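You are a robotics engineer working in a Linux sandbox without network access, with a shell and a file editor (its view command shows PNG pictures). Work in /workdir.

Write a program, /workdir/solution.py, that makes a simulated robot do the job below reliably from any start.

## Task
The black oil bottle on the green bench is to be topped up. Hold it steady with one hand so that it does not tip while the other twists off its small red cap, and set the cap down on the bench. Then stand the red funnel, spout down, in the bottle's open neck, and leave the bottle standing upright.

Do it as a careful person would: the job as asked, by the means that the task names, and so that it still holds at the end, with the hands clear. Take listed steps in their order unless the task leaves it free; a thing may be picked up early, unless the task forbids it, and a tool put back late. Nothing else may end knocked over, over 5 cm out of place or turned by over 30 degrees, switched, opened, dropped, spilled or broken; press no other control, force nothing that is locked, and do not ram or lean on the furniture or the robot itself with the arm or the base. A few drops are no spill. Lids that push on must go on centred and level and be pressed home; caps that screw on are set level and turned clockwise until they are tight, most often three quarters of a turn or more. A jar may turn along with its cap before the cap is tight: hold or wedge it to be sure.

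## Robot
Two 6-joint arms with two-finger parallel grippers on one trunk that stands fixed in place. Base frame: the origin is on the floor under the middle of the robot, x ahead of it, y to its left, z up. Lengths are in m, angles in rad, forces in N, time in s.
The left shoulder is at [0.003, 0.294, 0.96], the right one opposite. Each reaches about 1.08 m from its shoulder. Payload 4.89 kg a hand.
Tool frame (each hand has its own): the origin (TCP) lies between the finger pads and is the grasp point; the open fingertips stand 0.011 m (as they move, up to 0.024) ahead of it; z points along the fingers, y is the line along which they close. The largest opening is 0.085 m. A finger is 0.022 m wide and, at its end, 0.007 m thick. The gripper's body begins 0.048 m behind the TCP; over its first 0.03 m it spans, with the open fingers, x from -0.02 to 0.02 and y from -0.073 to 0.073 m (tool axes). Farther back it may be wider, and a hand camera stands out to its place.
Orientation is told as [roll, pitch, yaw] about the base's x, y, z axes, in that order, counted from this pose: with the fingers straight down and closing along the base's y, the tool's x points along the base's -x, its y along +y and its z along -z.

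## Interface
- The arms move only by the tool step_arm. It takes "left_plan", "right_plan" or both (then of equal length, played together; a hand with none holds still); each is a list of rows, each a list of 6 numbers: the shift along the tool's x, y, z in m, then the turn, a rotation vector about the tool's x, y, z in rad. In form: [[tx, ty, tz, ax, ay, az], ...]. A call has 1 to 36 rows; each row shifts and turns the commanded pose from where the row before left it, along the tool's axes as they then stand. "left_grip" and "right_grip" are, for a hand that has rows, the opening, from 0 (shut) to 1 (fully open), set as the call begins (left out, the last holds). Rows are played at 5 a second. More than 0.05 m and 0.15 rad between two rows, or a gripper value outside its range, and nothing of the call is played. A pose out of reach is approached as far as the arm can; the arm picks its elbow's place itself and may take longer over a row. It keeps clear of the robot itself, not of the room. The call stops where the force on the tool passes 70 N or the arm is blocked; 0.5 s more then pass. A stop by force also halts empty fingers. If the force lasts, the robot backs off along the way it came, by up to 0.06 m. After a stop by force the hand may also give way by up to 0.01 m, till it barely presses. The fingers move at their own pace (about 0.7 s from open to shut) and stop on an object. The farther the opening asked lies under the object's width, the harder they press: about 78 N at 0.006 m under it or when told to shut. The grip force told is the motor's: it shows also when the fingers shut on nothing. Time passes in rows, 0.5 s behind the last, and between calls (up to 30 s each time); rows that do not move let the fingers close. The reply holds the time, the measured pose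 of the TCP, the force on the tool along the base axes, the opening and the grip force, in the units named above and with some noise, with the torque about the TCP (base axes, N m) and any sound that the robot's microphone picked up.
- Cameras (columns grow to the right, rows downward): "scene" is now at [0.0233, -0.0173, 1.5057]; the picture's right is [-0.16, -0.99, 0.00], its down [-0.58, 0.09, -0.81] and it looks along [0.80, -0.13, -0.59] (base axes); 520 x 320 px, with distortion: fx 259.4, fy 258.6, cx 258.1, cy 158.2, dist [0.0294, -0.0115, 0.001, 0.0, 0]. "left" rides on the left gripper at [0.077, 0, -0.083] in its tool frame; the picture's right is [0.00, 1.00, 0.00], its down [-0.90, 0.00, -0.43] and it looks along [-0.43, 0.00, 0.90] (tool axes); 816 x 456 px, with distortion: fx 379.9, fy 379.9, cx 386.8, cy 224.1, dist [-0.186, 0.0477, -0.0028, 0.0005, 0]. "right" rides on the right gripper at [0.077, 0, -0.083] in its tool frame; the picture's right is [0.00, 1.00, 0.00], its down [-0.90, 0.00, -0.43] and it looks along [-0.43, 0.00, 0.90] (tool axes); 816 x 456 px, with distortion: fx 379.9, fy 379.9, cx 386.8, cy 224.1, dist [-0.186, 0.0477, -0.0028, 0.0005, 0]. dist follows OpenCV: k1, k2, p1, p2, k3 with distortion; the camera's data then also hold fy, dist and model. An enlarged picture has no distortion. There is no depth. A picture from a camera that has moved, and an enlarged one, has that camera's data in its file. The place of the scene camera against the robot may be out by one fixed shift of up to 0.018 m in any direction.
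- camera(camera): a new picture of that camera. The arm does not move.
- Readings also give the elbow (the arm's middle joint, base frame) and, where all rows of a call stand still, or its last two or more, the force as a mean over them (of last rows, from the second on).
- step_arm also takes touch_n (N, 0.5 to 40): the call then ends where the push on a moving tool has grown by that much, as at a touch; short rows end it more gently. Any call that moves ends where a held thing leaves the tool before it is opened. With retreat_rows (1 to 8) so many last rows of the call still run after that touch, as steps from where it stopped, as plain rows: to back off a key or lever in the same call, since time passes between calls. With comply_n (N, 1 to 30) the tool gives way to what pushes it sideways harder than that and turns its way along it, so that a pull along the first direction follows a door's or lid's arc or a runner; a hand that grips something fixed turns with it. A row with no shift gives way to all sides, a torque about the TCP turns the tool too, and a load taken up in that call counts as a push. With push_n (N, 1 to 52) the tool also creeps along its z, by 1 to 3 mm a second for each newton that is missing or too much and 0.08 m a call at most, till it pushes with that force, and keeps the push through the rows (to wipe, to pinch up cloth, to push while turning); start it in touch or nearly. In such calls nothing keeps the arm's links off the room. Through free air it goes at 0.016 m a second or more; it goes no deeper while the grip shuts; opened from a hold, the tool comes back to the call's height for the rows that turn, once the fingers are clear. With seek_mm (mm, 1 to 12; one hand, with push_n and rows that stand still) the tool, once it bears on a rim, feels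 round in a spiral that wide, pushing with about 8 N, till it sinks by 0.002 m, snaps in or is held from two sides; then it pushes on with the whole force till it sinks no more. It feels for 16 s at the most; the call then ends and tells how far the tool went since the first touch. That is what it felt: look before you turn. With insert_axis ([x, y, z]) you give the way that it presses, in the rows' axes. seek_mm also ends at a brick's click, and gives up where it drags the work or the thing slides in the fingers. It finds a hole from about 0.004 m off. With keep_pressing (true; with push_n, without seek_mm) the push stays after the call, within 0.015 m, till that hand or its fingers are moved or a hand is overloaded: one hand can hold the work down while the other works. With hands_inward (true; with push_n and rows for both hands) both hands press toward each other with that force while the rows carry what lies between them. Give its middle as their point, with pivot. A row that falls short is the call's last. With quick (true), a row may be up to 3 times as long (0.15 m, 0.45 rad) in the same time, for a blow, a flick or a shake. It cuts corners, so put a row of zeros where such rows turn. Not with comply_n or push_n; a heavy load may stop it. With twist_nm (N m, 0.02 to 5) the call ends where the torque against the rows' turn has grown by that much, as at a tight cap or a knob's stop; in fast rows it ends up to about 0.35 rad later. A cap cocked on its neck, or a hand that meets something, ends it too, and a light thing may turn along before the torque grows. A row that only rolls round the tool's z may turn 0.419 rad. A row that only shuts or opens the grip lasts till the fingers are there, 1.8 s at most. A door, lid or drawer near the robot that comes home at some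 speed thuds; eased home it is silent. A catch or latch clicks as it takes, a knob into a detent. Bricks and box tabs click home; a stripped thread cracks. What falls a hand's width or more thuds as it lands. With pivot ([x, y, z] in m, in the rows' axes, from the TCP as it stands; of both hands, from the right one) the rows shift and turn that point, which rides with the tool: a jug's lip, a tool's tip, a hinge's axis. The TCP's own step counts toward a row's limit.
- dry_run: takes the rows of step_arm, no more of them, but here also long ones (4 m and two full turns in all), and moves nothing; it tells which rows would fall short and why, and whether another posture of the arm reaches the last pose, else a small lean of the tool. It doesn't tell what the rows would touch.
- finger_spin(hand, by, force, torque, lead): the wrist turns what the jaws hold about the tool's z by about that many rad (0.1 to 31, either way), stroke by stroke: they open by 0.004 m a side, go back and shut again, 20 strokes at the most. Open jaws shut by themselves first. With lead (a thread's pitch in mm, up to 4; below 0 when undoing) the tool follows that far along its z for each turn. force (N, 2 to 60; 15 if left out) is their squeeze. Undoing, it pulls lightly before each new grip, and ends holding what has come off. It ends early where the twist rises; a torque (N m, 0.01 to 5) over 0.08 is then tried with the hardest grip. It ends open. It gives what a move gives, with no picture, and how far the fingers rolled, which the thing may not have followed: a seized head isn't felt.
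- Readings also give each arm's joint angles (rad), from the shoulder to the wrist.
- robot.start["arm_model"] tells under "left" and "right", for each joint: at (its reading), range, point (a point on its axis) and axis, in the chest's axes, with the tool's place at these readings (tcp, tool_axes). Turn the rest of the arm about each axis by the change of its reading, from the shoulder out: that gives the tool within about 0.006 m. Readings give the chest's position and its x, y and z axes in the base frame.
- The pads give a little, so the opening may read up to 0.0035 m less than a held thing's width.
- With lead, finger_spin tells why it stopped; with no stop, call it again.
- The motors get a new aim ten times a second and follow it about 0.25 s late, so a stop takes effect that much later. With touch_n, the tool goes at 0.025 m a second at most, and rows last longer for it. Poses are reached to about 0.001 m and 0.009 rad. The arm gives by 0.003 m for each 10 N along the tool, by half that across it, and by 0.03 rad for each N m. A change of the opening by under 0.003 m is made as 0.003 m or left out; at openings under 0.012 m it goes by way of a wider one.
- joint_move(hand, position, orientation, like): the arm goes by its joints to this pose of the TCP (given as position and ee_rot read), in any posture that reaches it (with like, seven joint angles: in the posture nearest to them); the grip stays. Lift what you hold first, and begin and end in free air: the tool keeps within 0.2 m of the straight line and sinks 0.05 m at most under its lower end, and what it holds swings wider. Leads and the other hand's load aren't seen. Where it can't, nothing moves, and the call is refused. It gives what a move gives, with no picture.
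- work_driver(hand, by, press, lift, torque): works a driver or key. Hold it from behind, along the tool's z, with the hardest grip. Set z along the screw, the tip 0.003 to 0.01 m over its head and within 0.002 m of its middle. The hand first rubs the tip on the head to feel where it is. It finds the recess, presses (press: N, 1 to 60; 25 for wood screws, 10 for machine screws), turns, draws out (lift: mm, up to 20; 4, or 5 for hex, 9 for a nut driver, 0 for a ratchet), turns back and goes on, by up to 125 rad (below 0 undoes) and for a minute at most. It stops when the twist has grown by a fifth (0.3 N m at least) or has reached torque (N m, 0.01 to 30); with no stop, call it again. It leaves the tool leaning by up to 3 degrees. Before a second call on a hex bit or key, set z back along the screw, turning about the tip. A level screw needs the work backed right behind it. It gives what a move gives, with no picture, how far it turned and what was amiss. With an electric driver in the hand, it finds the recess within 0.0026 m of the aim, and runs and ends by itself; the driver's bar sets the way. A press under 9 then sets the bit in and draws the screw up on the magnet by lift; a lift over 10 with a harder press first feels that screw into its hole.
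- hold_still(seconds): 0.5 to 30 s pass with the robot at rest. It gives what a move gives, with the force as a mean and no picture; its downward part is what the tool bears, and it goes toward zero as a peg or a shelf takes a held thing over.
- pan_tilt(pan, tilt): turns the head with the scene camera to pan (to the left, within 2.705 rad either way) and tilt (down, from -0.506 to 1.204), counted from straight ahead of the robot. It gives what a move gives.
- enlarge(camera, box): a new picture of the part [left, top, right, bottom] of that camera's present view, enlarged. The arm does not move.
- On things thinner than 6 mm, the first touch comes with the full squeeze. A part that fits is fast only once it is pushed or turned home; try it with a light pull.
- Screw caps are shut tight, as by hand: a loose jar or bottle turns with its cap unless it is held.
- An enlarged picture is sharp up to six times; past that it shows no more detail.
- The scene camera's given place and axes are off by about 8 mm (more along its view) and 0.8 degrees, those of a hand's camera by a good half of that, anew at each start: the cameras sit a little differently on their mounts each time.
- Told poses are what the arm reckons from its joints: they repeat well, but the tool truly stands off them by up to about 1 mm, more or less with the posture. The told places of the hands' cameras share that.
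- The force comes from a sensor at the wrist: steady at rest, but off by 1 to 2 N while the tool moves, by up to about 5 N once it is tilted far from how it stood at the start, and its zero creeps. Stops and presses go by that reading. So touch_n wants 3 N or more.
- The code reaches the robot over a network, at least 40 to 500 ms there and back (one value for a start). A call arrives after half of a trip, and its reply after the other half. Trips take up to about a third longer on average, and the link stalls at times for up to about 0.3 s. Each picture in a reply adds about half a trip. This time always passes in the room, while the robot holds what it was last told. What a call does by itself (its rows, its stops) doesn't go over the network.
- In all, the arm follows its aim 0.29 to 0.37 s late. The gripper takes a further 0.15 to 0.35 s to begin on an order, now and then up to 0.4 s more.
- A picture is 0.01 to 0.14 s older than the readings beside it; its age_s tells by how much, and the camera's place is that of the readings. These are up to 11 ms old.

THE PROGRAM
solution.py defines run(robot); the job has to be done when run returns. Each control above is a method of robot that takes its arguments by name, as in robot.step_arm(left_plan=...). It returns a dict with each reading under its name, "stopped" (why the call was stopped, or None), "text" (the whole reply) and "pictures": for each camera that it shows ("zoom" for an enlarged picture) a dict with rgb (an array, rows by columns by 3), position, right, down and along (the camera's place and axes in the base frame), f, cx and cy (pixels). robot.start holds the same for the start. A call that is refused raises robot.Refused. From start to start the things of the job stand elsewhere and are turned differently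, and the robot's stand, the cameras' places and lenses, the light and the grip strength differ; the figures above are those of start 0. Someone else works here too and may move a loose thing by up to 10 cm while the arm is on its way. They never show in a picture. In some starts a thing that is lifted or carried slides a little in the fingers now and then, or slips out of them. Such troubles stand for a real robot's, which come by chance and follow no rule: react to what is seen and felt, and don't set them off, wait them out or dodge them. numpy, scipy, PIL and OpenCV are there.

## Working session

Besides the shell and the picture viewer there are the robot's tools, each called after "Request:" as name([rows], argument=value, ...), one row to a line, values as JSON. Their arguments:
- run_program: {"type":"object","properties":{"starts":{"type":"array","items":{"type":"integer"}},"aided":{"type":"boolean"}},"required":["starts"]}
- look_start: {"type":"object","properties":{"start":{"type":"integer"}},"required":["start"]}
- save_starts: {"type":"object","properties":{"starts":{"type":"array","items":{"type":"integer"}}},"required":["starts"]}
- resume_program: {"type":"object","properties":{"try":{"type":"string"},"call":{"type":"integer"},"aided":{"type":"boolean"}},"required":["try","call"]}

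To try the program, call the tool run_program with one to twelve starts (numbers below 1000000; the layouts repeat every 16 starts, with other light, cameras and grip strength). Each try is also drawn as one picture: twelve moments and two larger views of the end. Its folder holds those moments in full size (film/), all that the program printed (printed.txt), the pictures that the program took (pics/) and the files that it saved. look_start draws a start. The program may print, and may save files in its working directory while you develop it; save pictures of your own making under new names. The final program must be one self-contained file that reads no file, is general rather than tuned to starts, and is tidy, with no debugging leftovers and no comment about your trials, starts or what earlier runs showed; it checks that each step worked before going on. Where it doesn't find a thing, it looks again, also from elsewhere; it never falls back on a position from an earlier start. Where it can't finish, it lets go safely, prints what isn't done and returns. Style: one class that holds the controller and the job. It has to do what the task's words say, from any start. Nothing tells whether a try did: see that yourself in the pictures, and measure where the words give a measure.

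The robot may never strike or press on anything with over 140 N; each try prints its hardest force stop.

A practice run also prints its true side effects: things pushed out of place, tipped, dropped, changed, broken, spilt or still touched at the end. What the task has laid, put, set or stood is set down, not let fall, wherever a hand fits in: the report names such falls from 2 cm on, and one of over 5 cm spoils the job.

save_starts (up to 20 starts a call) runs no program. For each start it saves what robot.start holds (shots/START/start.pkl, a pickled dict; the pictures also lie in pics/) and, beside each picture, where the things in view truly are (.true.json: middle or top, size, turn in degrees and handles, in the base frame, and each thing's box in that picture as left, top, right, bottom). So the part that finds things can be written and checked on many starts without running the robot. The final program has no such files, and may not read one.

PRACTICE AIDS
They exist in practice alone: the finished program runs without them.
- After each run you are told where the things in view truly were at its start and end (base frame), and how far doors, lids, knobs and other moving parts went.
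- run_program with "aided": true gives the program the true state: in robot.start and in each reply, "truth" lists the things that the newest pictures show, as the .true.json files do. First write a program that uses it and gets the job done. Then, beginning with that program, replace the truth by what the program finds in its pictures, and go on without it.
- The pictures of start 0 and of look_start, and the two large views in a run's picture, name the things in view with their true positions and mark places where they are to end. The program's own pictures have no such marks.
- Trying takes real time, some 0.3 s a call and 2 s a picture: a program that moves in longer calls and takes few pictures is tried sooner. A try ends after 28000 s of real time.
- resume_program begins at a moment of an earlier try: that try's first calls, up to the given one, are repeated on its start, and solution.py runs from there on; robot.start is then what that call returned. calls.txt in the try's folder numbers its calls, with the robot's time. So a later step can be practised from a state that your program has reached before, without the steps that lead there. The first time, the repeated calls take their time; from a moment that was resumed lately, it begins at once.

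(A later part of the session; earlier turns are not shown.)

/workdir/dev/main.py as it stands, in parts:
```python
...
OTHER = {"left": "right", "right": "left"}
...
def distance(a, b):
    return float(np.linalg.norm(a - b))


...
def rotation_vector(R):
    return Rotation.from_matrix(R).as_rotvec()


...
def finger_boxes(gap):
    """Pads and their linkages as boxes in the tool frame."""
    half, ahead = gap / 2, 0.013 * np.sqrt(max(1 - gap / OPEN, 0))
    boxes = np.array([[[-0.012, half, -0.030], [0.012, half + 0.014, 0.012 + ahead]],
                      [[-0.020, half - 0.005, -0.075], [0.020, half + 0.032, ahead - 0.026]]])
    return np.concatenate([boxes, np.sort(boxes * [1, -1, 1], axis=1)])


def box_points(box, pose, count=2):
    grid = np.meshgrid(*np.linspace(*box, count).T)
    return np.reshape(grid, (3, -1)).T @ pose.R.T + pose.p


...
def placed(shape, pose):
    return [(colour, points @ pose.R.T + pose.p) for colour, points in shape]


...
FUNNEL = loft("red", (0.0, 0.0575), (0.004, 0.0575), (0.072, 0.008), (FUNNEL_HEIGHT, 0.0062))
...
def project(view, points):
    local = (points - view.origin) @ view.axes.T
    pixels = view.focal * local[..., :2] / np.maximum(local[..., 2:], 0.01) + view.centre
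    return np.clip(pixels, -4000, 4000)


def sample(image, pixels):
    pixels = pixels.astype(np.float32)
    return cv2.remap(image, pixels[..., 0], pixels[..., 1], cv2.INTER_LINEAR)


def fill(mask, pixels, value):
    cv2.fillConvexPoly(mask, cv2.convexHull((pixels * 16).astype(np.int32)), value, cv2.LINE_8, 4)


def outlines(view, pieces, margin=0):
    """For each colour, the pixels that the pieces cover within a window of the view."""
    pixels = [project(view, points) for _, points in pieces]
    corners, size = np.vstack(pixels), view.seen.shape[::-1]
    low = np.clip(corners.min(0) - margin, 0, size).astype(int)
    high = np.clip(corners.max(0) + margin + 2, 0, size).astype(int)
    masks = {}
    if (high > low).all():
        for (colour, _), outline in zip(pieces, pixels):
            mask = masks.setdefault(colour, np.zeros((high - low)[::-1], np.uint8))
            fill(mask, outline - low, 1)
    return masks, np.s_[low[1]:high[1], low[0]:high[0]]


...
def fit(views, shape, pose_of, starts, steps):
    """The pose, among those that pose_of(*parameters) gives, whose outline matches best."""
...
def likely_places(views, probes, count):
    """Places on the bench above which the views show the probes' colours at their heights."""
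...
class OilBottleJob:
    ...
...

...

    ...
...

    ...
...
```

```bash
                 (self.set_cap_down, "set the cap down"),
                 (self.seat_funnel, "stand the funnel in the neck")]
        for index, (step, _) in enumerate(steps):
            try:
                step()
            except (RuntimeError, self.robot.Refused) as reason:
                self.let_go()
                print(f"Not done: {', '.join(name for _, name in steps[index:])} ({reason}).")
                return
        print("Done: the cap is on the bench and the funnel stands in the upright bottle.")

    def prepare(self):
        self.travel("left", self.lookout("left"))
        self.set_posture("right", -1)
        self.travel("right", self.lookout("right"))
        for hand in HANDS:
            self.calibrate(hand, [self.robot.start["pictures"][hand], self.picture(hand)])
        self.survey()

    def hold_bottle(self):
        """Get the bottle into the right hand, standing where both arms can work on it."""
        for _ in range(8):
            grip, shift = self.plan_bottle()
            hand = grip.hand
            if self.close_in(grip, lambda: self.track_bottle(self.look(*HANDS)), self.bottle):
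                held = self.squeeze(hand, grip.width)
                if held and shift is not None:
                    held = self.carry_bottle(hand, shift)
                    self.set_gap(hand, grip.width + 0.012)
                    held = held and grip.steadies and self.squeeze(hand, grip.width)
                if held and self.track_bottle(self.look(*HANDS)):
                    return
            self.withdraw(hand)
            self.survey()
        raise RuntimeError("the bottle could not be gripped")

    def carry_bottle(self, hand, shift):
        """Lift the bottle just off the bench, shift and turn it, and stand it down again."""
        start, grip = self.pose(hand), compose(inverse(self.bottle), self.pose(hand))
        path = [compose(pose, grip) for pose in self.bottle_path(shift)]
        carried = (self.move(hand, raised(start, 0.008), step=0.004)
                   and self.follow(hand, [raised(pose, 0.008) for pose in path]))
        here = self.pose(hand)
        self.move(hand, raised(here, start.p[2] - here.p[2] - 0.004), step=0.003, touch_n=6)
        self.bottle = compose(frame([*here.p[:2], start.p[2]], here.R), inverse(grip))
        return carried

    def twist_cap_off(self):
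        heading = np.arctan2(*(self.bottle.p - ARM_BASE)[1::-1])
        R = aim(heading, np.pi / 2, np.pi)
        top = (CAP_SEAT + CAP_HEIGHT + 0.001) * UP
        self.travel("left", frame(self.bottle.p + top + 0.04 * UP, R))
        for torque in (2.0, 2.5, 3.0, 4.0, 5.0):
            if not self.holds("right", BOTTLE_WIDTH):
                raise RuntimeError("the hold on the bottle was lost")
            for _ in range(2):
                self.centre_on_cap()
                self.move("left", frame(self.bottle.p + top, R), step=0.008, touch_n=8)
            self.call("finger_spin", hand="left", by=-7.5, force=40, torque=torque, lead=-3)
            if self.holds("left", CAP_WIDTH):
                came_off = self.move("left", raised(self.pose("left"), 0.035), step=0.007,
                                     touch_n=10)
                if came_off or not self.holds("left", CAP_WIDTH):
                    self.bottle_shape = OPEN_BOTTLE
                    self.load["left"] = SimpleNamespace(
                        shape=CAP, pose=frame([0, 0, CAP_HEIGHT], FINGERS_DOWN),
                        rest=frame([*self.bottle.p[:2], BENCH + CAP_HEIGHT + 0.001], R))
                    return
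            self.set_gap("left", OPEN)
            self.move("left", raised(self.pose("left"), 0.02))
            self.travel("left", frame(self.bottle.p + top + 0.04 * UP, R))
        raise RuntimeError("the cap did not come off")

    def centre_on_cap(self):
        """Correct the bottle's place from a close look at its cap."""
        cap = fit(self.look("left"), CAP, lambda x, y: raised(standing(x, y), CAP_SEAT),
                  [self.bottle.p[:2]], [0.005, 0.005])
        if cap.contrast < 0.25:
            raise RuntimeError("the cap is not to be seen on the bottle")
        self.bottle.p[:2] = cap.p[:2]

    def set_cap_down(self):
        self.put_down("left", room=0.06)
        self.withdraw("right")

    def seat_funnel(self):
        for _ in range(6):
            self.survey()
            if self.funnel_is_seated():
                return
            if self.pick_funnel() and not self.insert_funnel():
                self.put_down("right", room=0.085)
            self.withdraw("right")
        raise RuntimeError("the funnel does not stand in the neck")

    def pick_funnel(self):
        grip = self.plan_funnel_grip()
        if not self.close_in(grip, lambda: self.track_funnel(self.look("right")), self.funnel):
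            return False
        self.set_gap("right", 0.03)
        self.set_gap("right", 0.0)
        if not 0.01 < self.gap("right") < 0.024:
            return False
        self.load["right"] = SimpleNamespace(shape=FUNNEL, pose=inverse(grip.pose),
                                             rest=self.pose("right"))
        self.funnel = None
        return True

    def insert_funnel(self):
        """Lower the spout into the neck and let go; False if the funnel is still in hand."""
        goal = self.plan_insertion(self.bottle, self.load["right"].pose)
        if goal is None:
            return False
        self.watch_neck(goal)
        if not self.move("right", raised(self.pose("right"), 0.07), step=0.015):
            return False
        stop = drawn_back(raised(goal, 0.04), 0.08)
        for _ in range(6):
            if not (self.travel("right", stop, step=0.03) and self.track_funnel_in_hand()):
                return False
            goal = self.plan_insertion(self.bottle, self.load["right"].pose, goal)
            if goal is None:
                return False
            stop = raised(goal, 0.04)
            if distance(stop.p, self.pose("right").p) > 0.004:
                continue
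            self.move("right", raised(goal, 0.03))
            self.move("right", goal, step=0.004, touch_n=4)
            if not self.track_funnel_in_hand():
                return False
            off_centre, depth = self.spout_in_neck(compose(self.pose("right"),
                                                           self.load["right"].pose))
            if off_centre < 0.011 and depth > 0.008:
                for gap in (0.021, 0.027, 0.035, 0.045, 0.055, 0.065, 0.075, OPEN):
                    self.set_gap("right", gap)
                self.load["right"] = None
                return True
            self.move("right", stop, step=0.01)
        return False

    def spout_in_neck(self, funnel):
        """How far the spout's tip is from the neck's axis, and how far below its top."""
        tip = funnel.p + FUNNEL_HEIGHT * funnel.R[:, 2] - self.bottle.p
        return np.hypot(*tip[:2]), NECK_TOP - tip[2]

    def funnel_is_seated(self):
        off_centre, depth = self.spout_in_neck(self.funnel)
        return off_centre < 0.025 and depth > 0.04 and self.funnel.R[2, 2] < -0.9

    def let_go(self):
        """Set down what is held and take both hands away, as far as that can be done."""
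        for hand in HANDS:
            try:
                if self.load[hand]:
                    self.put_down(hand, room=0.07)
                self.withdraw(hand)
            except (RuntimeError, self.robot.Refused) as reason:
                print(f"The {hand} hand could not be cleared ({reason}).")

    # ---- Handling ----

    def close_in(self, grip, track, thing):
        """Approach a grip in stages, looking at each; False if the thing has been moved."""
        for back, allowed in ((0.13, 0.02), (0.065, 0.012), (0.0, 0.009)):
            go = self.travel if back > 0.1 else self.move
            if not go(grip.hand, drawn_back(compose(thing, grip.pose), back), step=0.03):
                return False
            before, thing = thing, track()
            if thing is None or distance(thing.p, before.p) > allowed:
                return False
        return self.move(grip.hand, compose(thing, grip.pose), step=0.005)

    def squeeze(self, hand, width):
        self.set_gap(hand, width + 0.005)
        self.set_gap(hand, width - 0.009)
        return self.holds(hand, width)

    def holds(self, hand, width):
        return abs(self.gap(hand) - width) < 0.007 and self.state[hand + "_grasp_force"] > 5

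    def put_down(self, hand, room):
        """Set the load on a free part of the bench; False if it left the hand before."""
        load, landed = self.load[hand], False
        if self.gap(hand) > 0.006:
            spot = self.plan_put_down(hand, room)
            if self.travel(hand, raised(spot, 0.03), step=0.035):
                self.move(hand, raised(spot, -0.02), step=0.004, touch_n=4)
                landed = self.gap(hand) > 0.006
            if not landed and self.gap(hand) > 0.006:
                raise RuntimeError("the way to the bench is blocked")
        if landed and load.shape is CAP:
            self.cap = standing(*self.pose(hand).p[:2])
        self.load[hand] = None
        self.set_gap(hand, self.gap(hand) + 0.008)
        self.withdraw(hand)
        return landed

    def withdraw(self, hand):
        """Open the hand and draw it back from what it is near."""
        if self.gap(hand) < OPEN - 0.003:
            self.set_gap(hand, OPEN)
        here = self.pose(hand)
        back = here.R[:, 2] * [1, 1, here.R[2, 2] < 0]
        if self.clearance(hand, here, self.obstacles()) < 0.06:
            self.move(hand, frame(here.p - 0.11 * back, here.R), step=0.02)

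    # ---- Planning ----

    def lookout(self, hand, offset=(0.0, 0.0, 0.0)):
        """A pose from which the hand's camera overlooks the bench."""
        side = 1 if hand == "left" else -1
        place = (np.array([0.45, 0.25, 1.4]) + offset) * [1, side, 1]
        return self.camera_pose(hand, place, -0.1 * side, 0.75 if self.posture(hand) > 0 else 0.92)

    def camera_pose(self, hand, place, heading, dip):
        if self.posture(hand) > 0:
            R = aim(heading, dip + CAMERA_TILT, np.pi)
        else:
            R = aim(heading, dip - CAMERA_TILT)
        return frame(place - R @ CAMERA_PLACE, R)

    def watch_neck(self, insertion):
        """Put the left camera where it sees the neck and the right hand from the side."""
        across = np.arctan2(insertion.R[1, 2], insertion.R[0, 2]) - np.pi / 2
        for turn, dip in itertools.product((0.0, 0.2, 0.4, 0.6, 0.8), (0.65, 0.5)):
            place = self.bottle.p + 0.25 * UP - 0.29 * aim(across + turn, dip)[:, 2]
            pose = self.camera_pose("left", place, across + turn, dip)
            if self.reaches("left", pose):
                self.travel("left", pose)
                return
        raise RuntimeError("the neck can't be watched")

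    def bottle_grips(self):
        """Grips in the bottle's frame: those that steady it first, then those that move it."""
        kinds = [("right", 0.0, 0.0, 0.02, 0.1)]
        kinds += [("left", dip, np.pi, 0.03, 0.118) for dip in (0.7, 0.5, 0.9)]
        kinds += [("right", dip, 0.0, 0.035, 0.115) for dip in (0.3, 0.55)]
        for (hand, dip, roll, short, height), end in itertools.product(kinds, (0.0, np.pi)):
            pose = frame(yaw(end) @ [-short, 0.0, height], aim(end, dip, roll))
            yield SimpleNamespace(hand=hand, pose=pose, width=BOTTLE_WIDTH, steadies=dip == 0)
        for heading in np.arange(12) * np.pi / 6:
            pose = frame((CAP_SEAT + 0.014) * UP, aim(heading, 0.5, np.pi))
            yield SimpleNamespace(hand="left", pose=pose, width=CAP_WIDTH, steadies=False)

    def bottle_path(self, shift, step=0.015):
        """The bottle's poses along a shift (x, y, turn)."""
        count = int(np.ceil(max(np.hypot(*shift[:2]) / step, abs(shift[2]) / (5 * step), 1)))
        return [frame(self.bottle.p + [x, y, 0.0], yaw(turn) @ self.bottle.R)
                for x, y, turn in np.linspace(np.zeros(3), shift, count + 1)[1:]]

    def plan_bottle(self):
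        """A grip, and the least shift (None if none is needed) that makes the job possible."""
        funnel = surface(placed(FUNNEL, self.funnel))
        grips = [grip for grip in self.bottle_grips()
                 if self.can_grip(grip.hand, compose(self.bottle, grip.pose), funnel)]
        holds = [grip for grip in self.bottle_grips() if grip.steadies]
        for grip in grips:
            if grip.steadies and self.workable(self.bottle, grip, funnel, FULL_STRETCH - 0.005):
                return grip, None
        offsets = [(x, y) for x in np.arange(-15, 8) * 0.02 for y in np.arange(-15, 20) * 0.02
                   if self.cap_in_reach(self.bottle.p + [x, y, 0.0], EASY_STRETCH)
                   and self.room_at(self.bottle.p + [x, y, 0.0]) > 0.05]
        shifts = sorted(((x, y, turn) for x, y in offsets for turn in np.arange(-12, 13) * 0.22),
                        key=lambda shift: np.hypot(*shift[:2]) + 0.06 * abs(shift[2]))
        for grip in grips:
            for shift in shifts:
                path = self.bottle_path(shift, step=0.05)
                if (self.reaches(grip.hand, compose(path[-1], grip.pose), EASY_STRETCH)
                        and any(self.workable(path[-1], hold, funnel, EASY_STRETCH)
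                                for hold in ([grip] if grip.steadies else holds))
                        and self.can_carry(grip, path, funnel)):
                    return grip, shift
        raise RuntimeError("the bottle can't be brought to where both hands reach it")

    def cap_in_reach(self, foot, stretch):
        above = frame(foot + (CAP_SEAT + CAP_HEIGHT + 0.04) * UP, FINGERS_DOWN)
        return solve_arm("left", above, 1).stretch < stretch

    def workable(self, bottle, hold, funnel, stretch):
        """Whether a bottle standing so can be held, opened and given the funnel."""
        return (self.cap_in_reach(bottle.p, stretch)
                and distance(bottle.p, self.funnel.p) > 0.17
                and self.can_grip("right", compose(bottle, hold.pose), funnel, stretch)
                and self.plan_insertion(bottle, inverse(self.spout_grip(0.0)),
                                        stretch=stretch, margin=0.016) is not None)

    def can_grip(self, hand, pose, obstacles, stretch=FULL_STRETCH):
        """Whether the open hand can come to the pose along its fingers."""
        return all(self.reaches(hand, drawn_back(pose, back), stretch)
                   and self.clearance(hand, drawn_back(pose, back), obstacles) > 0.018
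                   for back in (0.0, 0.065, 0.13))

    def can_carry(self, grip, path, funnel):
        def room(bottle):
            return min(self.room_at(bottle.p + along * bottle.R[:, 0]) for along in (-0.03, 0.03))

        poses = [compose(bottle, grip.pose) for bottle in path]
        return (room(path[-1]) > 0.065
                and min(map(room, path)) > min(0.045, room(self.bottle) - 0.005)
                and self.passable(grip.hand, [compose(self.bottle, grip.pose)] + poses)
                and all(self.clearance(grip.hand, pose, funnel) > 0.018 for pose in poses))

    @staticmethod
    def spout_grip(heading):
        """A grip on the spout, in the funnel's frame, with the camera on the tip's side."""
        R = aim(heading, 0.1)
        return frame(SPOUT_GRIP * UP - 0.008 * R[:, 2], R)

    def plan_funnel_grip(self):
        obstacles = self.obstacles(funnel=False)
        options = []
        for heading in np.arange(48) * np.pi / 24:
            grip = self.spout_grip(heading)
            pose = compose(self.funnel, grip)
            if self.can_grip("right", pose, obstacles):
                bend = solve_arm("right", pose, self.posture("right")).joints[5]
                room = min(self.clearance("right", pose, obstacles), 0.1)
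                options.append((abs(abs(bend) - np.pi / 2) - 15 * room, grip))
        if not options:
            raise RuntimeError("the funnel's spout is out of reach")
        return SimpleNamespace(hand="right", pose=min(options, key=lambda option: option[0])[1])

    def plan_insertion(self, bottle, in_hand, former=None, stretch=FULL_STRETCH, margin=0.006):
        """The tool pose that has the funnel's tip in the neck, or None if there is none."""
        axis = in_hand.R[:, 2]
        tip = in_hand.p + FUNNEL_HEIGHT * axis
        depth = min(tip[0] - 0.017, 0.03)
        if depth < 0.01:
            return None
        body = self.bottle_points @ bottle.R.T + bottle.p
        upright = np.arctan2(axis[2], axis[0])
        best, least = None, np.inf
        headings = np.arange(-3, 16) * 0.1
        for heading, (lean, twist) in itertools.product(headings, (
                (0.0, 0.0), (0.0, 0.06), (0.0, -0.06), (0.0, 0.12), (0.0, -0.12), (0.12, 0.12),
                (0.12, -0.12))):
            R = aim(heading, upright + lean, np.pi + twist)
            cost = np.hypot(lean, twist)
            if former is not None:
                cost += 0.5 * np.linalg.norm(rotation_vector(former.R.T @ R))
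            pose = frame(bottle.p + (NECK_TOP - depth) * UP - R @ tip, R)
            if cost < least and all(self.reaches("right", stop, stretch) for stop in (
                    pose, raised(pose, 0.04), drawn_back(raised(pose, 0.04), 0.08))):
                room = self.clearance("right", pose, body, HAND_BOXES)
                cost += 10 * max(0.025 - room, 0)
                if room > margin and cost < least:
                    best, least = pose, cost
        return best

    def plan_put_down(self, hand, room):
        rest, obstacles = self.load[hand].rest, self.obstacles()
        offsets = sorted(itertools.product(np.arange(-15, 16) * 0.02, repeat=2),
                         key=lambda offset: np.hypot(*offset))
        for x, y in offsets:
            spot = frame(rest.p + [x, y, 0.0], rest.R)
            if (self.room_at(spot.p) > room and (hand == "right" or y > 0.1)
                    and all(self.reaches(hand, raised(spot, height), EASY_STRETCH)
                            and self.clearance(hand, raised(spot, height), obstacles) > 0.05
                            for height in (0.0, 0.11))):
                return spot
        raise RuntimeError("there is no free place on the bench")

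    def reaches(self, hand, pose, stretch=FULL_STRETCH):
        arm = solve_arm(hand, pose, self.posture(hand))
        pitch, bend, roll = arm.joints[4:]
        return (0.25 < arm.stretch < stretch and -1.1 < pitch < 4.7 and 0.3 < abs(bend) < 2.85
                and abs(roll) < ROLL_LIMIT and arm.wrist[2] > BENCH + 0.1)

    def passable(self, hand, poses):
        """Whether the arm can run through the poses without its wrist having to jump."""
        joints = [solve_arm(hand, pose, self.posture(hand)).joints for pose in poses]
        return (all(self.reaches(hand, pose, FULL_STRETCH + 0.005) for pose in poses[1:])
                and np.abs(np.diff(joints, axis=0)).max() < 1.0)

    def obstacles(self, funnel=True):
        things = [(self.bottle_shape, self.bottle), (CAP, self.cap),
                  (FUNNEL, self.funnel if funnel else None)]
        return np.vstack([np.zeros((1, 3))] + [surface(placed(shape, pose))
                                               for shape, pose in things if pose is not None])

    def clearance(self, hand, pose, points, boxes=None):
        """Distance of the hand (open, unless boxes are given) and its wrist from the points."""
        if boxes is None:
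            boxes = np.concatenate([HAND_BOXES, finger_boxes(OPEN)])
        local = ((points - pose.p) @ pose.R)[:, None]
        outside = np.maximum(np.maximum(boxes[:, 0] - local, local - boxes[:, 1]), 0)
        wrist = solve_arm(hand, pose, self.posture(hand)).wrist
        lowest = pose.p[2] + np.minimum(*(HAND_BOXES * pose.R[2]).swapaxes(0, 1)).sum(1).min()
        return min(np.sqrt((outside ** 2).sum(2).min()),
                   np.linalg.norm(points - wrist, axis=1).min() - 0.075,
                   np.inf if lowest > BENCH + 0.015 else 0.0)

    def room_at(self, point):
        """Radius of the bare bench around a point."""
        row, column = np.searchsorted(BENCH_X, point[0]), np.searchsorted(BENCH_Y, point[1])
        return self.room[min(row, len(BENCH_X) - 1), min(column, len(BENCH_Y) - 1)]

    # ---- Moving ----

    def call(self, control, **arguments):
        self.state = getattr(self.robot, control)(**arguments)
        return self.state

    def pose(self, hand):
        turn = Rotation.from_euler("xyz", self.state[hand + "_ee_rot"]).as_matrix()
        return frame(self.state[hand + "_position"], turn @ FINGERS_DOWN)

    def gap(self, hand):
        return self.state[hand + "_finger_gap"]

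    def posture(self, hand):
        return 1 if self.state[hand + "_joint angles"][5] > 0 else -1

    def hand_boxes(self, hand):
        return np.concatenate([HAND_BOXES, finger_boxes(self.gap(hand))])

    def set_gap(self, hand, gap):
        self.call("step_arm", **{hand + "_plan": [[0.0] * 6],
                                 hand + "_grip": float(np.clip(gap / OPEN, 0, 1))})

    def follow(self, hand, poses, **options):
        """Run through closely spaced poses; False if the hand stopped short of the last."""
        rows = [[*(a.R.T @ (b.p - a.p)), *rotation_vector(a.R.T @ b.R)]
                for a, b in zip([self.pose(hand)] + poses, poses)]
        for first in range(0, len(rows), 36):
            plan = np.array(rows[first:first + 36]).tolist()
            if self.call("step_arm", **{hand + "_plan": plan}, **options)["stopped"]:
                return False
        miss = compose(inverse(poses[-1]), self.pose(hand))
        return np.linalg.norm(miss.p) < 0.012 and np.linalg.norm(rotation_vector(miss.R)) < 0.08

    def move(self, hand, goal, step=0.04, **options):
        return self.follow(hand, between(self.pose(hand), goal, step, 0.1), **options)

    def travel(self, hand, goal, step=0.045):
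        """Go to a pose by the first of several ways that keeps clear of everything known."""
        start, load = self.pose(hand), self.load[hand]
        boxes = self.hand_boxes(hand)
        if load:
            points = surface(placed(load.shape, load.pose))
            boxes = np.concatenate([boxes, [[points.min(0), points.max(0)]]])
        obstacles = np.vstack([self.obstacles()] + [box_points(box, self.pose(OTHER[hand]), 4)
                                                    for box in self.hand_boxes(OTHER[hand])])
        needed = min(0.03, *(0.7 * self.clearance(hand, end, obstacles, boxes)
                             for end in (start, goal)))
        for via in self.detours(start, goal):
            stops = [start, *via, goal]
            path = [pose for a, b in zip(stops, stops[1:]) for pose in self.leg(hand, a, b, step)]
            if self.passable(hand, [start] + path) and all(
                    self.clearance(hand, pose, obstacles, boxes) >= needed for pose in path):
                return self.follow(hand, path)
        raise RuntimeError(f"the {hand} hand has no clear way")

    @staticmethod
    def detours(start, goal):
        """Lists of stops on the way: none, above the goal or the start, nearer to the robot."""
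        yield []
        for nearer, rise in itertools.product((0.0, 0.1, 0.2), (0.0, 0.08, 0.16, 0.26)):
            height = max(start.p[2], goal.p[2]) + rise
            first, last = (frame([end.p[0] - nearer, end.p[1], height], end.R)
                           for end in (start, goal))
            yield from ([last], [first], [first, last])

    def leg(self, hand, start, end, step):
        """A straight way on which the last joint turns evenly, and so keeps within its range."""
        def roll(pose):
            return solve_arm(hand, pose, self.posture(hand)).joints[6]

        coarse = [start] + between(start, end, step, 0.12)
        rolls = np.linspace(roll(start), roll(end), len(coarse))
        sense = 1 if hand == "left" else -1
        coarse = [frame(pose.p, pose.R @ yaw(sense * (roll(pose) - wanted)))
                  for pose, wanted in zip(coarse, rolls)]
        return [pose for a, b in zip(coarse, coarse[1:]) for pose in between(a, b, 0.049, 0.135)]

    def set_posture(self, hand, posture):
        """Flip the wrist, in front of the robot, while the fingers point toward its middle."""
        if self.posture(hand) == posture:
            return
        side = 1 if hand == "left" else -1
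        wrist = np.array([0.4, 0.42 * side, 1.36])
        inward = side * (np.arcsin(WRIST_OFFSET / (wrist[0] - ARM_BASE[0])) - np.pi / 2)
        sides = {}
        for sign in (1, -1):
            R = aim(inward, 0.5 * sign, -side * np.pi / 2)
            sides[sign] = frame(wrist + TOOL_LENGTH * R[:, 2], R)
        self.travel(hand, sides[-posture])
        goal = sides[posture]
        with warnings.catch_warnings():
            warnings.simplefilter("ignore")
            angles = Rotation.from_matrix(goal.R @ FINGERS_DOWN).as_euler("xyz")
        self.call("joint_move", hand=hand, position=goal.p.tolist(), orientation=angles.tolist(),
                  like=np.array(solve_arm(hand, goal, posture).joints).tolist())
        if self.posture(hand) != posture:
            raise RuntimeError(f"the {hand} wrist did not flip")

    # ---- Seeing ----

    def picture(self, hand):
        return self.call("camera", camera=hand)["pictures"][hand]

    @staticmethod
    def undistorted(picture):
        """The picture as a pinhole camera would see it, with room for its corners."""
        size, margin = np.array(picture["rgb"].shape[1::-1]), np.array([90, 40])
        centre = np.array([picture["cx"], picture["cy"]])
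        lens, pinhole = (np.array([[picture["f"], 0, c[0]], [0, fy, c[1]], [0, 0, 1]]) for fy, c in (
            (picture.get("fy", picture["f"]), centre), (picture["f"], centre + margin)))
        source = cv2.initUndistortRectifyMap(lens, np.array(picture.get("dist", [0.0] * 5), float),
                                             None, pinhole, (size + 2 * margin).tolist(),
                                             cv2.CV_32FC2)[0]
        return SimpleNamespace(
            rgb=sample(cv2.GaussianBlur(picture["rgb"].astype(np.float32), (0, 0), 0.7), source),
            seen=((source >= 0) & (source <= size - 1)).all(axis=2).astype(np.uint8),
            origin=np.array(picture["position"]), focal=picture["f"], centre=centre + margin,
            axes=np.array([picture["right"], picture["down"], picture["along"]]))

    def calibrate(self, hand, pictures):
        """Find how far a hand camera sits off its told place, from the edges of the open pads."""
        views = [self.undistorted(picture) for picture in pictures]
        view, pose = views[-1], self.pose(hand)
        shade = np.mean([np.log(each.rgb.mean(axis=2) + 25) for each in views], axis=0)
        pad = PAD_EDGES + [[0, self.gap(hand) / 2, 0]] * np.array([[1], [1], [0]])
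        start, end, side = (np.concatenate([pad, pad * [1, -1, 1]]) @ pose.R.T).swapaxes(0, 1)
        edges = np.linspace(start, end, 14, axis=1) + pose.p
        pixels = project(view, edges)
        across = (pixels[:, -1:] - pixels[:, :1])[..., ::-1] * [-1, 1]
        across *= np.sign(np.sum(across * (project(view, edges + side[:, None]) - pixels), axis=2,
                                 keepdims=True)[:, :1]) / np.linalg.norm(across, axis=2)[..., None]

        def sharpness(offset, image, width):
            at = project(view, edges - pose.R @ offset)
            rise = sample(image, at + width * across) - sample(image, at - width * across)
            return np.tanh(rise / 0.35).mean()

        blurred = cv2.GaussianBlur(shade, (0, 0), 2.4)
        grid = itertools.product(np.arange(-9, 10) * 0.0015, np.arange(-12, 13) * 0.001,
                                 np.arange(-11, 12) * 0.0015)
        rough = max(grid, key=lambda offset: sharpness(offset, blurred, 2.5))
        offset = climb(lambda offset: sharpness(offset, shade, 1.3), rough, [0.0007] * 3)
        if sharpness(offset, shade, 1.3) > 0.35:
            self.mount[hand] = offset

    def look(self, *hands):
        return [self.view(hand) for hand in hands]

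    def view(self, hand):
        """A new picture, sorted into colours, with the robot's own hands blanked out."""
        view = self.undistorted(self.picture(hand))
        view.origin += self.pose(hand).R @ self.mount[hand]
        for owner, boxes in ((hand, finger_boxes(self.gap(hand))),
                             (OTHER[hand], self.hand_boxes(OTHER[hand]))):
            for box in boxes:
                corners = box_points(box + [[-0.001], [0.001]], self.pose(owner))
                if ((corners - view.origin) @ view.axes[2]).min() > 0.01:
                    fill(view.seen, project(view, corners), 0)
        r, g, b = cv2.split(view.rgb)
        bench = (g > r + 25) & (g > b + 8) & (view.seen > 0)
        level = np.median(g[bench]) if bench.mean() > 0.02 else 145.0
        green = ramp(g - r, 0.08 * level, 0.2 * level) * ramp(g - b, -0.03 * level, 0.04 * level)
        red = ramp((r - g) / (r + g + 20), 0.03, 0.2) * ramp(r - g, 0.08 * level, 0.16 * level)
        black = ramp(view.rgb.max(axis=2), 0.62 * level, 0.35 * level) * (1 - green) * (1 - red)
        glare = (g > 1.1 * level) & (g > r) & (g > b)
        view.colours = {"red": red, "black": black, "bench": np.maximum(green, glare)}
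        view.evidence = {"red": ((1.3 * red - 0.3 - 0.7 * green) * view.seen).astype(np.float32),
                         "black": ((black - green - 0.3 * red) * view.seen).astype(np.float32)}
        return view

    def survey(self):
        """Find the bottle, the funnel and the bare bench, if need be from several places."""
        for offset in ((0, 0, 0), (0.05, 0.17, -0.05), (0.07, -0.07, -0.06), (-0.05, 0.1, 0.05)):
            for hand in HANDS:
                if distance(self.lookout(hand, offset).p, self.pose(hand).p) > 0.02:
                    self.travel(hand, self.lookout(hand, offset))
            views = self.look(*HANDS)
            bottle = self.find_bottle(views)
            self.bottle = bottle or self.bottle
            funnel = bottle and self.find_funnel(views)
            if funnel:
                self.funnel = funnel
                self.map_bench(views)
                return
        raise RuntimeError(f"the {'funnel' if bottle else 'bottle'} is not to be seen")

    def find_bottle(self, views):
        probes = [("black", 0.02), ("black", 0.13), ("black", 0.16), ("black", 0.18),
                  (self.bottle_shape[-1][0], 0.215)]
        fits = [fit(views, self.bottle_shape, standing,
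                    [(x, y, heading) for heading in np.arange(4) * np.pi / 4], [0.01, 0.01, 0.3])
                for x, y in likely_places(views, probes, 3)]
        return max((pose for pose in fits if pose.contrast > 0.35),
                   key=lambda pose: pose.contrast, default=None)

    def track_bottle(self, views):
        """Update the bottle's pose; None if it no longer stands about where it was."""
        heading = np.arctan2(self.bottle.R[1, 0], self.bottle.R[0, 0])
        bottle = fit(views, self.bottle_shape, standing, [(*self.bottle.p[:2], heading)],
                     [0.006, 0.006, 0.1])
        if bottle.contrast < 0.35:
            return None
        self.bottle = bottle
        return bottle

    def find_funnel(self, views):
        """The funnel's pose: standing on its rim, or sitting in the neck."""
        probes = [("red", height) for height in (0.02, 0.04, 0.06)]
        fits = [fit(views, FUNNEL, standing, [place], [0.015, 0.015])
                for place in likely_places(views, probes, 10)]
        if self.bottle_shape is OPEN_BOTTLE:
            seat = frame(self.bottle.p + (NECK_TOP + 0.06) * UP, FINGERS_DOWN)
            fits.append(self.fit_freely(views, seat))
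        return max((pose for pose in fits if pose.contrast > 0.7),
                   key=lambda pose: pose.contrast, default=None)

    @staticmethod
    def fit_freely(views, near):
        def pose_of(x, y, z, nod, lean):
            return frame(near.p + [x, y, z], near.R @ rotation([nod, lean, 0.0]))

        return fit(views, FUNNEL, pose_of, [np.zeros(5)], [0.008] * 3 + [0.12] * 2)

    def track_funnel(self, views):
        """Update the place of the funnel on the bench; None if it is no longer about there."""
        near = self.funnel
        funnel = fit(views, FUNNEL, lambda x, y: frame(near.p + [x, y, 0.0], near.R), [(0, 0)],
                     [0.006, 0.006])
        if funnel.contrast < 0.6:
            return None
        self.funnel = funnel
        return funnel

    def track_funnel_in_hand(self):
        """Update the bottle's pose and how the funnel sits between the pads."""
        if self.gap("right") < 0.006:
            return False
        views = self.look(*HANDS)
        tool, load = self.pose("right"), self.load["right"]

        def pose_of(x, z, turn):
            return compose(tool, compose(frame([x, 0.0, z], rotation([0.0, turn, 0.0])), load.pose))

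        funnel = fit(views, FUNNEL, pose_of, [(0, 0, 0), (0, -0.02, 0)], [0.006, 0.006, 0.12])
        load.pose = compose(inverse(tool), funnel)
        return funnel.contrast > 0.6 and self.track_bottle(views[:1]) is not None

    def map_bench(self, views):
        """For each point of the bench, the distance to its edge or to the nearest thing on it."""
        x, y = np.meshgrid(BENCH_X, BENCH_Y, indexing="ij")
        points = np.dstack([x, y, np.full_like(x, BENCH)])
        bare = np.hypot(x - self.bottle.p[0], y - self.bottle.p[1]) < 0.075
        shown, hidden = np.zeros_like(bare), np.ones_like(bare)
        for view in views:
            pixels = project(view, points)
            behind = np.zeros_like(view.seen)
            for _, piece in placed(self.bottle_shape, self.bottle):
                fill(behind, project(view, piece), 1)
            hidden &= sample(cv2.dilate(behind, np.ones((13, 13))), pixels) > 0
            shown |= sample((view.colours["bench"] * view.seen).astype(np.float32), pixels) > 0.5
        bare = cv2.medianBlur((shown | bare & hidden).astype(np.uint8), 3)
        bare[[0, -1]] = bare[:, [0, -1]] = 0
        self.room = cv2.distanceTransform(bare, cv2.DIST_L2, 5) * (BENCH_X[1] - BENCH_X[0])


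def run(robot):
    OilBottleJob(robot).run()
E
python - <<'E'
s=open('/workdir/dev/main.py').read()
s=s.replace("self.bottle_points @","BOTTLE_POINTS @").replace("(FUNNEL_HEIGHT, 0.0062))\n","(FUNNEL_HEIGHT, 0.0062))\nBOTTLE_POINTS = surface(OPEN_BOTTLE)\n")
open('/workdir/dev/main.py','w').write(s)
E
cat > dev/t6.py <<'E'
# offline check of calibration, search and bench map with stored pictures
import sys,pickle,time; sys.path.insert(0,'dev')
from main import *
from PIL import Image
np.set_printoptions(precision=1,suppress=True,linewidth=150)
D=pickle.load(open('dev/data1.pkl','rb')); CAL=pickle.load(open('dev/cal.pkl','rb'))
def rpy(R): return Rotation.from_matrix(R@FINGERS_DOWN).as_euler('xyz')
class Fake:
    start={}
    def camera(s,camera):
        v=s.vs[camera]; o=OTHER[camera]
        return {'pictures':{camera:v},camera+'_position':v['P'],camera+'_ee_rot':rpy(v['R']),o+'_position':v['other'][0],o+'_ee_rot':rpy(v['other'][1]),'left_finger_gap':.0852,'right_finger_gap':.0852,
          'left_joint angles':[1]*7,'right_joint angles':[-1]*7}
ims=[]; out={}
for s in sorted(D):
    r=Fake(); r.vs={v['cam']:v for v in D[s] if v['tag']=='survey'}; J=OilBottleJob(r); t=time.time()
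    for h in HANDS: J.calibrate(h,[[v for v in D[s] if v['cam']==h][0],J.picture(h)])
    t1=time.time(); views=J.look(*HANDS); J.bottle=b=J.find_bottle(views); J.funnel=f=J.find_funnel(views); J.map_bench(views); t2=time.time()
    T=r.vs['left']['truth']; B=T['way oil bottle']; F=T['funnel']; a=np.radians(F['yaw'])
    others=sorted([fit(views,FUNNEL,standing,[p],[.015,.015]).contrast for p in likely_places(views,[('red',h) for h in(.02,.04,.06)],10)])[-2]
    print(s,*[(J.mount[h]*1e3-CAL[s,h][:3]) for h in HANDS],(b.p[:2]-B['centre'][:2])*1e3,round((np.degrees(np.arctan2(b.R[1,0],b.R[0,0]))-B['yaw']+90)%180-90,1),round(b.contrast,2),(f.p[:2]-F['centre'][:2]+.01*np.array([np.cos(a),np.sin(a)]))*1e3,round(f.contrast,2),round(others,2),round(t1-t,1),round(t2-t1,1))
    ims.append(np.clip(J.room*2500,0,215)[::-1,::-1]+40*(J.room>0)[::-1,::-1]); out[s]=(b,f,J.room)
pickle.dump(out,open('dev/scenes.pkl','wb'))
Image.fromarray(np.vstack([np.hstack(ims[k:k+5]) for k in range(0,20,5)]).astype(np.uint8)).save('pics/s.png')
E
python dev/t6.py
```

```text
32 [ 0.3  1.  -0.2] [-1.3 -0.6 -0.9] [7.3 0.7] -0.5 0.66 [ 6.8 -0.7] 0.89 0.89 1.0 1.0
33 [ 0.   0.7 -0. ] [ 0.2  0.2 -0.5] [-4.3 -1.2] 0.4 0.69 [-3.9 -0.2] 0.91 0.51 0.9 0.7
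34 [-0.1  0.4  0.4] [-0.3  0.1  0.1] [ 0.3 -1.1] -2.1 0.64 [-3.7  1.4] 0.86 0.45 0.9 0.8
35 [0.  0.3 0.3] [-0.2  0.2  0.3] [ 4.6 -2.7] -4.5 0.6 [ 2.6 -1.1] 0.87 0.87 0.9 0.8
36 [0.4 0.4 0.4] [-0.4  0.  -0.9] [-3.8 -2.1] -1.1 0.69 [ 0.1 -0.1] 0.91 0.91 0.9 0.8
38 [ 0.3  0.7 -0. ] [-0.2 -0.1 -0. ] [-3.  -0.5] 0.1 0.67 [-4.4 -1.9] 0.89 0.89 0.9 0.8
40 [0.1 1.2 0.2] [-0.5  0.1  0.2] [ 1.  -0.2] -2.6 0.59 [ 0.8 -0.4] 0.87 0.87 0.9 0.8
41 [ 0.5  0.8 -0.2] [-0.5 -0.3  0.1] [1.5 2.5] -1.4 0.59 [4.  0.5] 0.83 0.83 0.9 0.8Traceback (most recent call last):
  File "/workdir/dev/t6.py", line 21, in <module>
    print(s,*[(J.mount[h]*1e3-CAL[s,h][:3]) for h in HANDS],(b.p[:2]-B['centre'][:2])*1e3,round((np.degrees(np.arctan2(b.R[1,0],b.R[0,0]))-B['yaw']+90)%180-90,1),round(b.contrast,2),(f.p[:2]-F['centre'][:2]+.01*np.array([np.cos(a),np.sin(a)]))*1e3,round(f.contrast,2),round(others,2),round(t1-t,1),round(t2-t1,1))
                                                                                                                                                                                       ^^^
AttributeError: 'NoneType' object has no attribute 'p'
```

```bash
cd /workdir; python - <<'E'
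s=open('dev/main.py').read()
s=s.replace('''def outlines(view, pieces, margin=0):''','''def blank(view, points):
    """Take the outline of the points, and a little more, out of what the view shows."""
    if ((points - view.origin) @ view.axes[2]).min() > 0.01:
        pixels = np.vstack([project(view, points) + nudge
                            for nudge in itertools.product((-3, 3), repeat=2)])
        for image in (view.seen, *view.evidence.values()):
            fill(image, pixels, 0)


def outlines(view, pieces, margin=0):''')
a=s.index("        for owner, boxes in ((hand, finger_boxes"); b=s.index("        r, g, b = cv2.split(view.rgb)")
s=s[:a]+s[b:]
s=s.replace('''"black": ((black - green - 0.3 * red) * view.seen).astype(np.float32)}
''','''"black": ((black - green - 0.3 * red) * view.seen).astype(np.float32)}
        for box in finger_boxes(self.gap(hand)):
            blank(view, box_points(box, self.pose(hand)))
        for box in self.hand_boxes(OTHER[hand]):
            blank(view, box_points(box, self.pose(OTHER[hand])))
''')
s=s.replace('''        probes = [("red", height) for height in (0.02, 0.04, 0.06)]
''','''        for view, (_, piece) in itertools.product(views, placed(self.bottle_shape, self.bottle)):
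            blank(view, piece)
        probes = [("red", height) for height in (0.02, 0.04, 0.06)]
''')
a=s.index("        bare = np.hypot(x - self.bottle.p[0]"); b=s.index("        bare[[0, -1]] =")
s=s[:a]+'''        seen = np.array([sample(view.seen, project(view, points)) > 0 for view in views])
        green = np.array([sample(view.colours["bench"].astype(np.float32),
                                 project(view, points)) > 0.5 for view in views])
        under_bottle = np.hypot(x - self.bottle.p[0], y - self.bottle.p[1]) < 0.08
        bare = (seen & green).any(axis=0) | (under_bottle & ~seen.any(axis=0))
        bare = cv2.medianBlur(bare.astype(np.uint8), 5)
'''+s[b:]
open('dev/main.py','w').write(s)
s=open('dev/t6.py').read()
s=s.replace("others=sorted([fit(views,FUNNEL,standing,[p],[.015,.015]).contrast for p in likely_places(views,[('red',h) for h in(.02,.04,.06)],10)])[-2]","others=max([0]+[q.contrast for q in [fit(views,FUNNEL,standing,[p],[.015,.015]) for p in likely_places(views,[('red',h) for h in(.02,.04,.06)],10)] if distance(q.p,f.p)>.03])")
s=s.replace("round(t1-t,1),round(t2-t1,1))","[(v['R'].T@(v['position']-v['P'])*1e3-[77.3,0,-83.3]) for v in r.vs.values()] if s<36 else '')")
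open('dev/t6.py','w').write(s)
E
python dev/t6.py
```

```text
32 [ 0.3  1.  -0.2] [-1.3 -0.6 -0.9] [7.3 0.7] -0.5 0.65 [ 6.8 -0.7] 0.89 0.51 [array([-0.5, -0.5,  0.2]), array([1.4, 0.8, 1.1])]
33 [ 0.   0.7 -0. ] [ 0.2  0.2 -0.5] [-4.3 -1.2] 0.4 0.69 [-3.9 -0.2] 0.91 0.51 [array([ 0.1, -0.9,  0.2]), array([-0.2, -0. ,  0.6])]
34 [-0.1  0.4  0.4] [-0.3  0.1  0.1] [ 0.5 -1.5] -2.7 0.64 [-3.7  1.4] 0.86 0.45 [array([-0.1, -0.4, -0.6]), array([ 0.2,  0.2, -0. ])]
35 [0.  0.3 0.3] [-0.2  0.2  0.3] [ 4.4 -2.8] -4.7 0.6 [ 2.6 -1.1] 0.87 0.48 [array([ 0. , -0.4, -0.3]), array([ 0.4, -0.3, -0. ])]
36 [0.4 0.4 0.4] [-0.4  0.  -0.9] [-3.9 -2. ] -1.0 0.69 [ 0.1 -0.1] 0.91 0.54 
38 [ 0.3  0.7 -0. ] [-0.2 -0.1 -0. ] [-3.  -0.5] 0.1 0.67 [-4.4 -1.9] 0.89 0.54 
40 [0.1 1.2 0.2] [-0.5  0.1  0.2] [ 1.  -0.2] -2.6 0.59 [ 0.8 -0.4] 0.87 0.53 
41 [ 0.5  0.8 -0.2] [-0.5 -0.3  0.1] [1.5 2.5] -1.4 0.59 [4.  0.5] 0.83 0.55 
42 [0.  0.2 0.4] [-0.4 -0.5 -0. ] [-0.2 -0. ] 3.1 0.57 [1. 1.] 0.82 0.55 
43 [ 0.   0.4 -0.1] [-0.3 -0.2  0.1] [ 3.6 -3.2] 0.8 0.66 [ 1.3 -4.3] 0.89 0.54 
44 [ 0.4  0.8 -0.1] [-0.4 -0.2 -0.4] [ 0.7 -0.3] -2.5 0.63 [0.3 0.5] 0.89 0.52 
45 [ 0.2  0.8 -0.3] [-0.5  0.5 -0.4] [-1.3  3. ] -4.2 0.72 [-1.4  4.1] 0.87 0.49 
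46 [-0.   1.3  0.1] [ 0.  -0.1 -0.7] [8.4 3.2] -0.1 0.53 [3.  0.2] 0.91 0.49 
47 [0.  1.1 0.1] [ 0.1 -0.3 -0.3] [-5.5 -2.2] -0.5 0.6 [ 0.  -2.4] 0.85 0.54 
48 [0.1 0.3 0.2] [-0.1 -0.2 -0.2] [ 0.9 -1.4] -2.7 0.71 [ 2.7 -0.7] 0.89 0.54 
49 [-0.3  0.4 -0. ] [-0.5  0.  -0.5] [-1.8 -3.2] 0.1 0.62 [ 1.5 -3.4] 0.84 0.48 
50 [-0.1  1.2  0.2] [-0.2 -0.2  0.4] [ 0.6 -2.7] -5.4 0.65 [-1.9  0.6] 0.87 0.48 
51 [ 0.3 -0.  -0. ] [-0.2 -0.5 -0.3] [-4.4 -2.4] -9.7 0.67 [-4.2 -0.4] 0.89 0.53 
52 [-0.1  0.6 -0. ] [-0.  -0.2 -0.4] [ 2.8 -2.9] -2.1 0.68 [-3.3 -2.9] 0.89 0.51 
53 [0.2 0.7 0.3] [ 0.6 -0.3 -0.5] [-7.7 -2.2] 8.6 0.51 [-0.8  0.5] 0.83 0.52 
54 [ 0.1  0.8 -0.1] [-0.3  0.  -0.4] [1.4 1. ] -1.2 0.74 [ 1.4 -0.1] 0.91 0.55 
55 [ 0.3  1.3 -0.2] [-0.1 -0.1 -0.1] [4.7 1.5] -1.0 0.7 [ 3.8 -1.3] 0.91 0.5 
```

```bash
cd /workdir; cat > dev/t7.py <<'E'
import sys,pickle; sys.path.insert(0,'dev')
from main import *
np.set_printoptions(precision=1,suppress=True,linewidth=170)
D=pickle.load(open('dev/data1.pkl','rb'))
N=np.array([[0,1,0],[-.9026,0,-.4305],[-.4305,0,.9026]])
for s in (32,33,46):
  for v in D[s]:
    A=np.array([v['right'],v['down'],v['along']])@v['R']
    print(s,v['cam'],v['tag'],v['R'].T@(v['position']-v['P'])*1e3-[77.3,0,-83.3],rotation_vector(A.T@N)*1e3, np.round(v['position'],5).tolist())
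E
python dev/t7.py
```

```text
32 left start [-0.1 -0.9 -0.3] [-0.4  0.7 -0.8] [0.2815, 0.1467, 1.4104]
32 right start [0.9 0.2 0.6] [ 1.1 -0.3 -1. ] [0.2849, -0.1384, 1.4068]
32 left survey [-0.5 -0.5  0.2] [0.5 0.6 0.1] [0.4394, 0.2492, 1.4203]
32 right survey [1.4 0.8 1.1] [ 2.9 -2.5  0.3] [0.4394, -0.2495, 1.4197]
32 left close [-0.5  0.1  0.8] [-0.1 -1.1 -1.7] [0.6573, 0.2711, 1.2434]
32 right far [ 0.9 -0.1  0.8] [-1.5 -0.4 -0.5] [0.5912, -0.315, 1.1064]
32 right near [ 1.4 -0.4  0.7] [ 0.4 -0.2 -0.8] [0.6992, -0.2926, 1.035]
32 left close2 [-0.1 -1.2 -0.4] [ 0.3 -0.3  0.6] [0.657, 0.2708, 1.2435]
32 right at [1.1 0.2 0.4] [ 0.7  0.6 -1.1] [0.7799, -0.277, 1.0263]
33 left start [-0.1 -0.6 -0.3] [-0.2  1.   0.9] [0.3471, 0.2112, 1.3474]
33 right start [ 0.1 -0.1  0.1] [-0.1  0.4 -0.3] [0.2943, -0.1131, 1.3473]
33 left survey [ 0.1 -0.9  0.2] [-1.3 -0.8 -0.4] [0.44, 0.2494, 1.4206]
33 right survey [-0.2 -0.   0.6] [0.5 0.1 0.8] [0.4405, -0.2502, 1.4208]
33 left close [-0.2 -0.6  0. ] [-0.   1.   0.4] [0.5619, 0.3255, 1.2435]
33 right far [ 0.1 -0.2 -0.1] [-2.   0.1  0.7] [0.5778, -0.2687, 1.1052]
33 right near [ 0.  -0.2 -0.2] [-1.  -0.5  0.5] [0.6831, -0.2366, 1.0341]
33 left close2 [-0.1 -0.8 -0.2] [-1.1  0.8 -0.1] [0.5616, 0.3256, 1.2437]
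33 right at [ 0.1  0.4 -0.1] [1.3 1.3 0.5] [0.8424, -0.1637, 1.0254]
46 left start [ 0.  -0.6 -0.5] [ 1.4  1.  -0.1] [0.365, 0.3434, 1.3477]
46 right start [ 0.2  0.  -0. ] [ 0.7  0.6 -0.2] [0.3019, -0.0814, 1.3988]
46 left survey [-0.1 -1.  -0.1] [ 1.2  0.7 -1.1] [0.4394, 0.2495, 1.421]
46 right survey [0.1 0.4 0.8] [ 0.9 -0.6 -0.4] [0.4398, -0.2502, 1.42]
46 left close [-0.2 -0.7 -0. ] [-0.2  0.6 -1.8] [0.5532, 0.4259, 1.2437]
46 right far [ 0.2 -0.1  0.3] [-0.2 -2.4 -0.7] [0.5578, -0.2202, 1.1057]
46 right near [ 0.  -0.  -0.1] [-0.6 -2.8 -0.4] [0.6597, -0.1794, 1.0339]
46 left close2 [-0.2 -0.8 -0.2] [ 0.8  0.6 -0.6] [0.5529, 0.4255, 1.2438]
46 right at [-0.2 -0.3 -0. ] [ 0.3 -0.5 -0.5] [0.7364, -0.1494, 1.0247]
```

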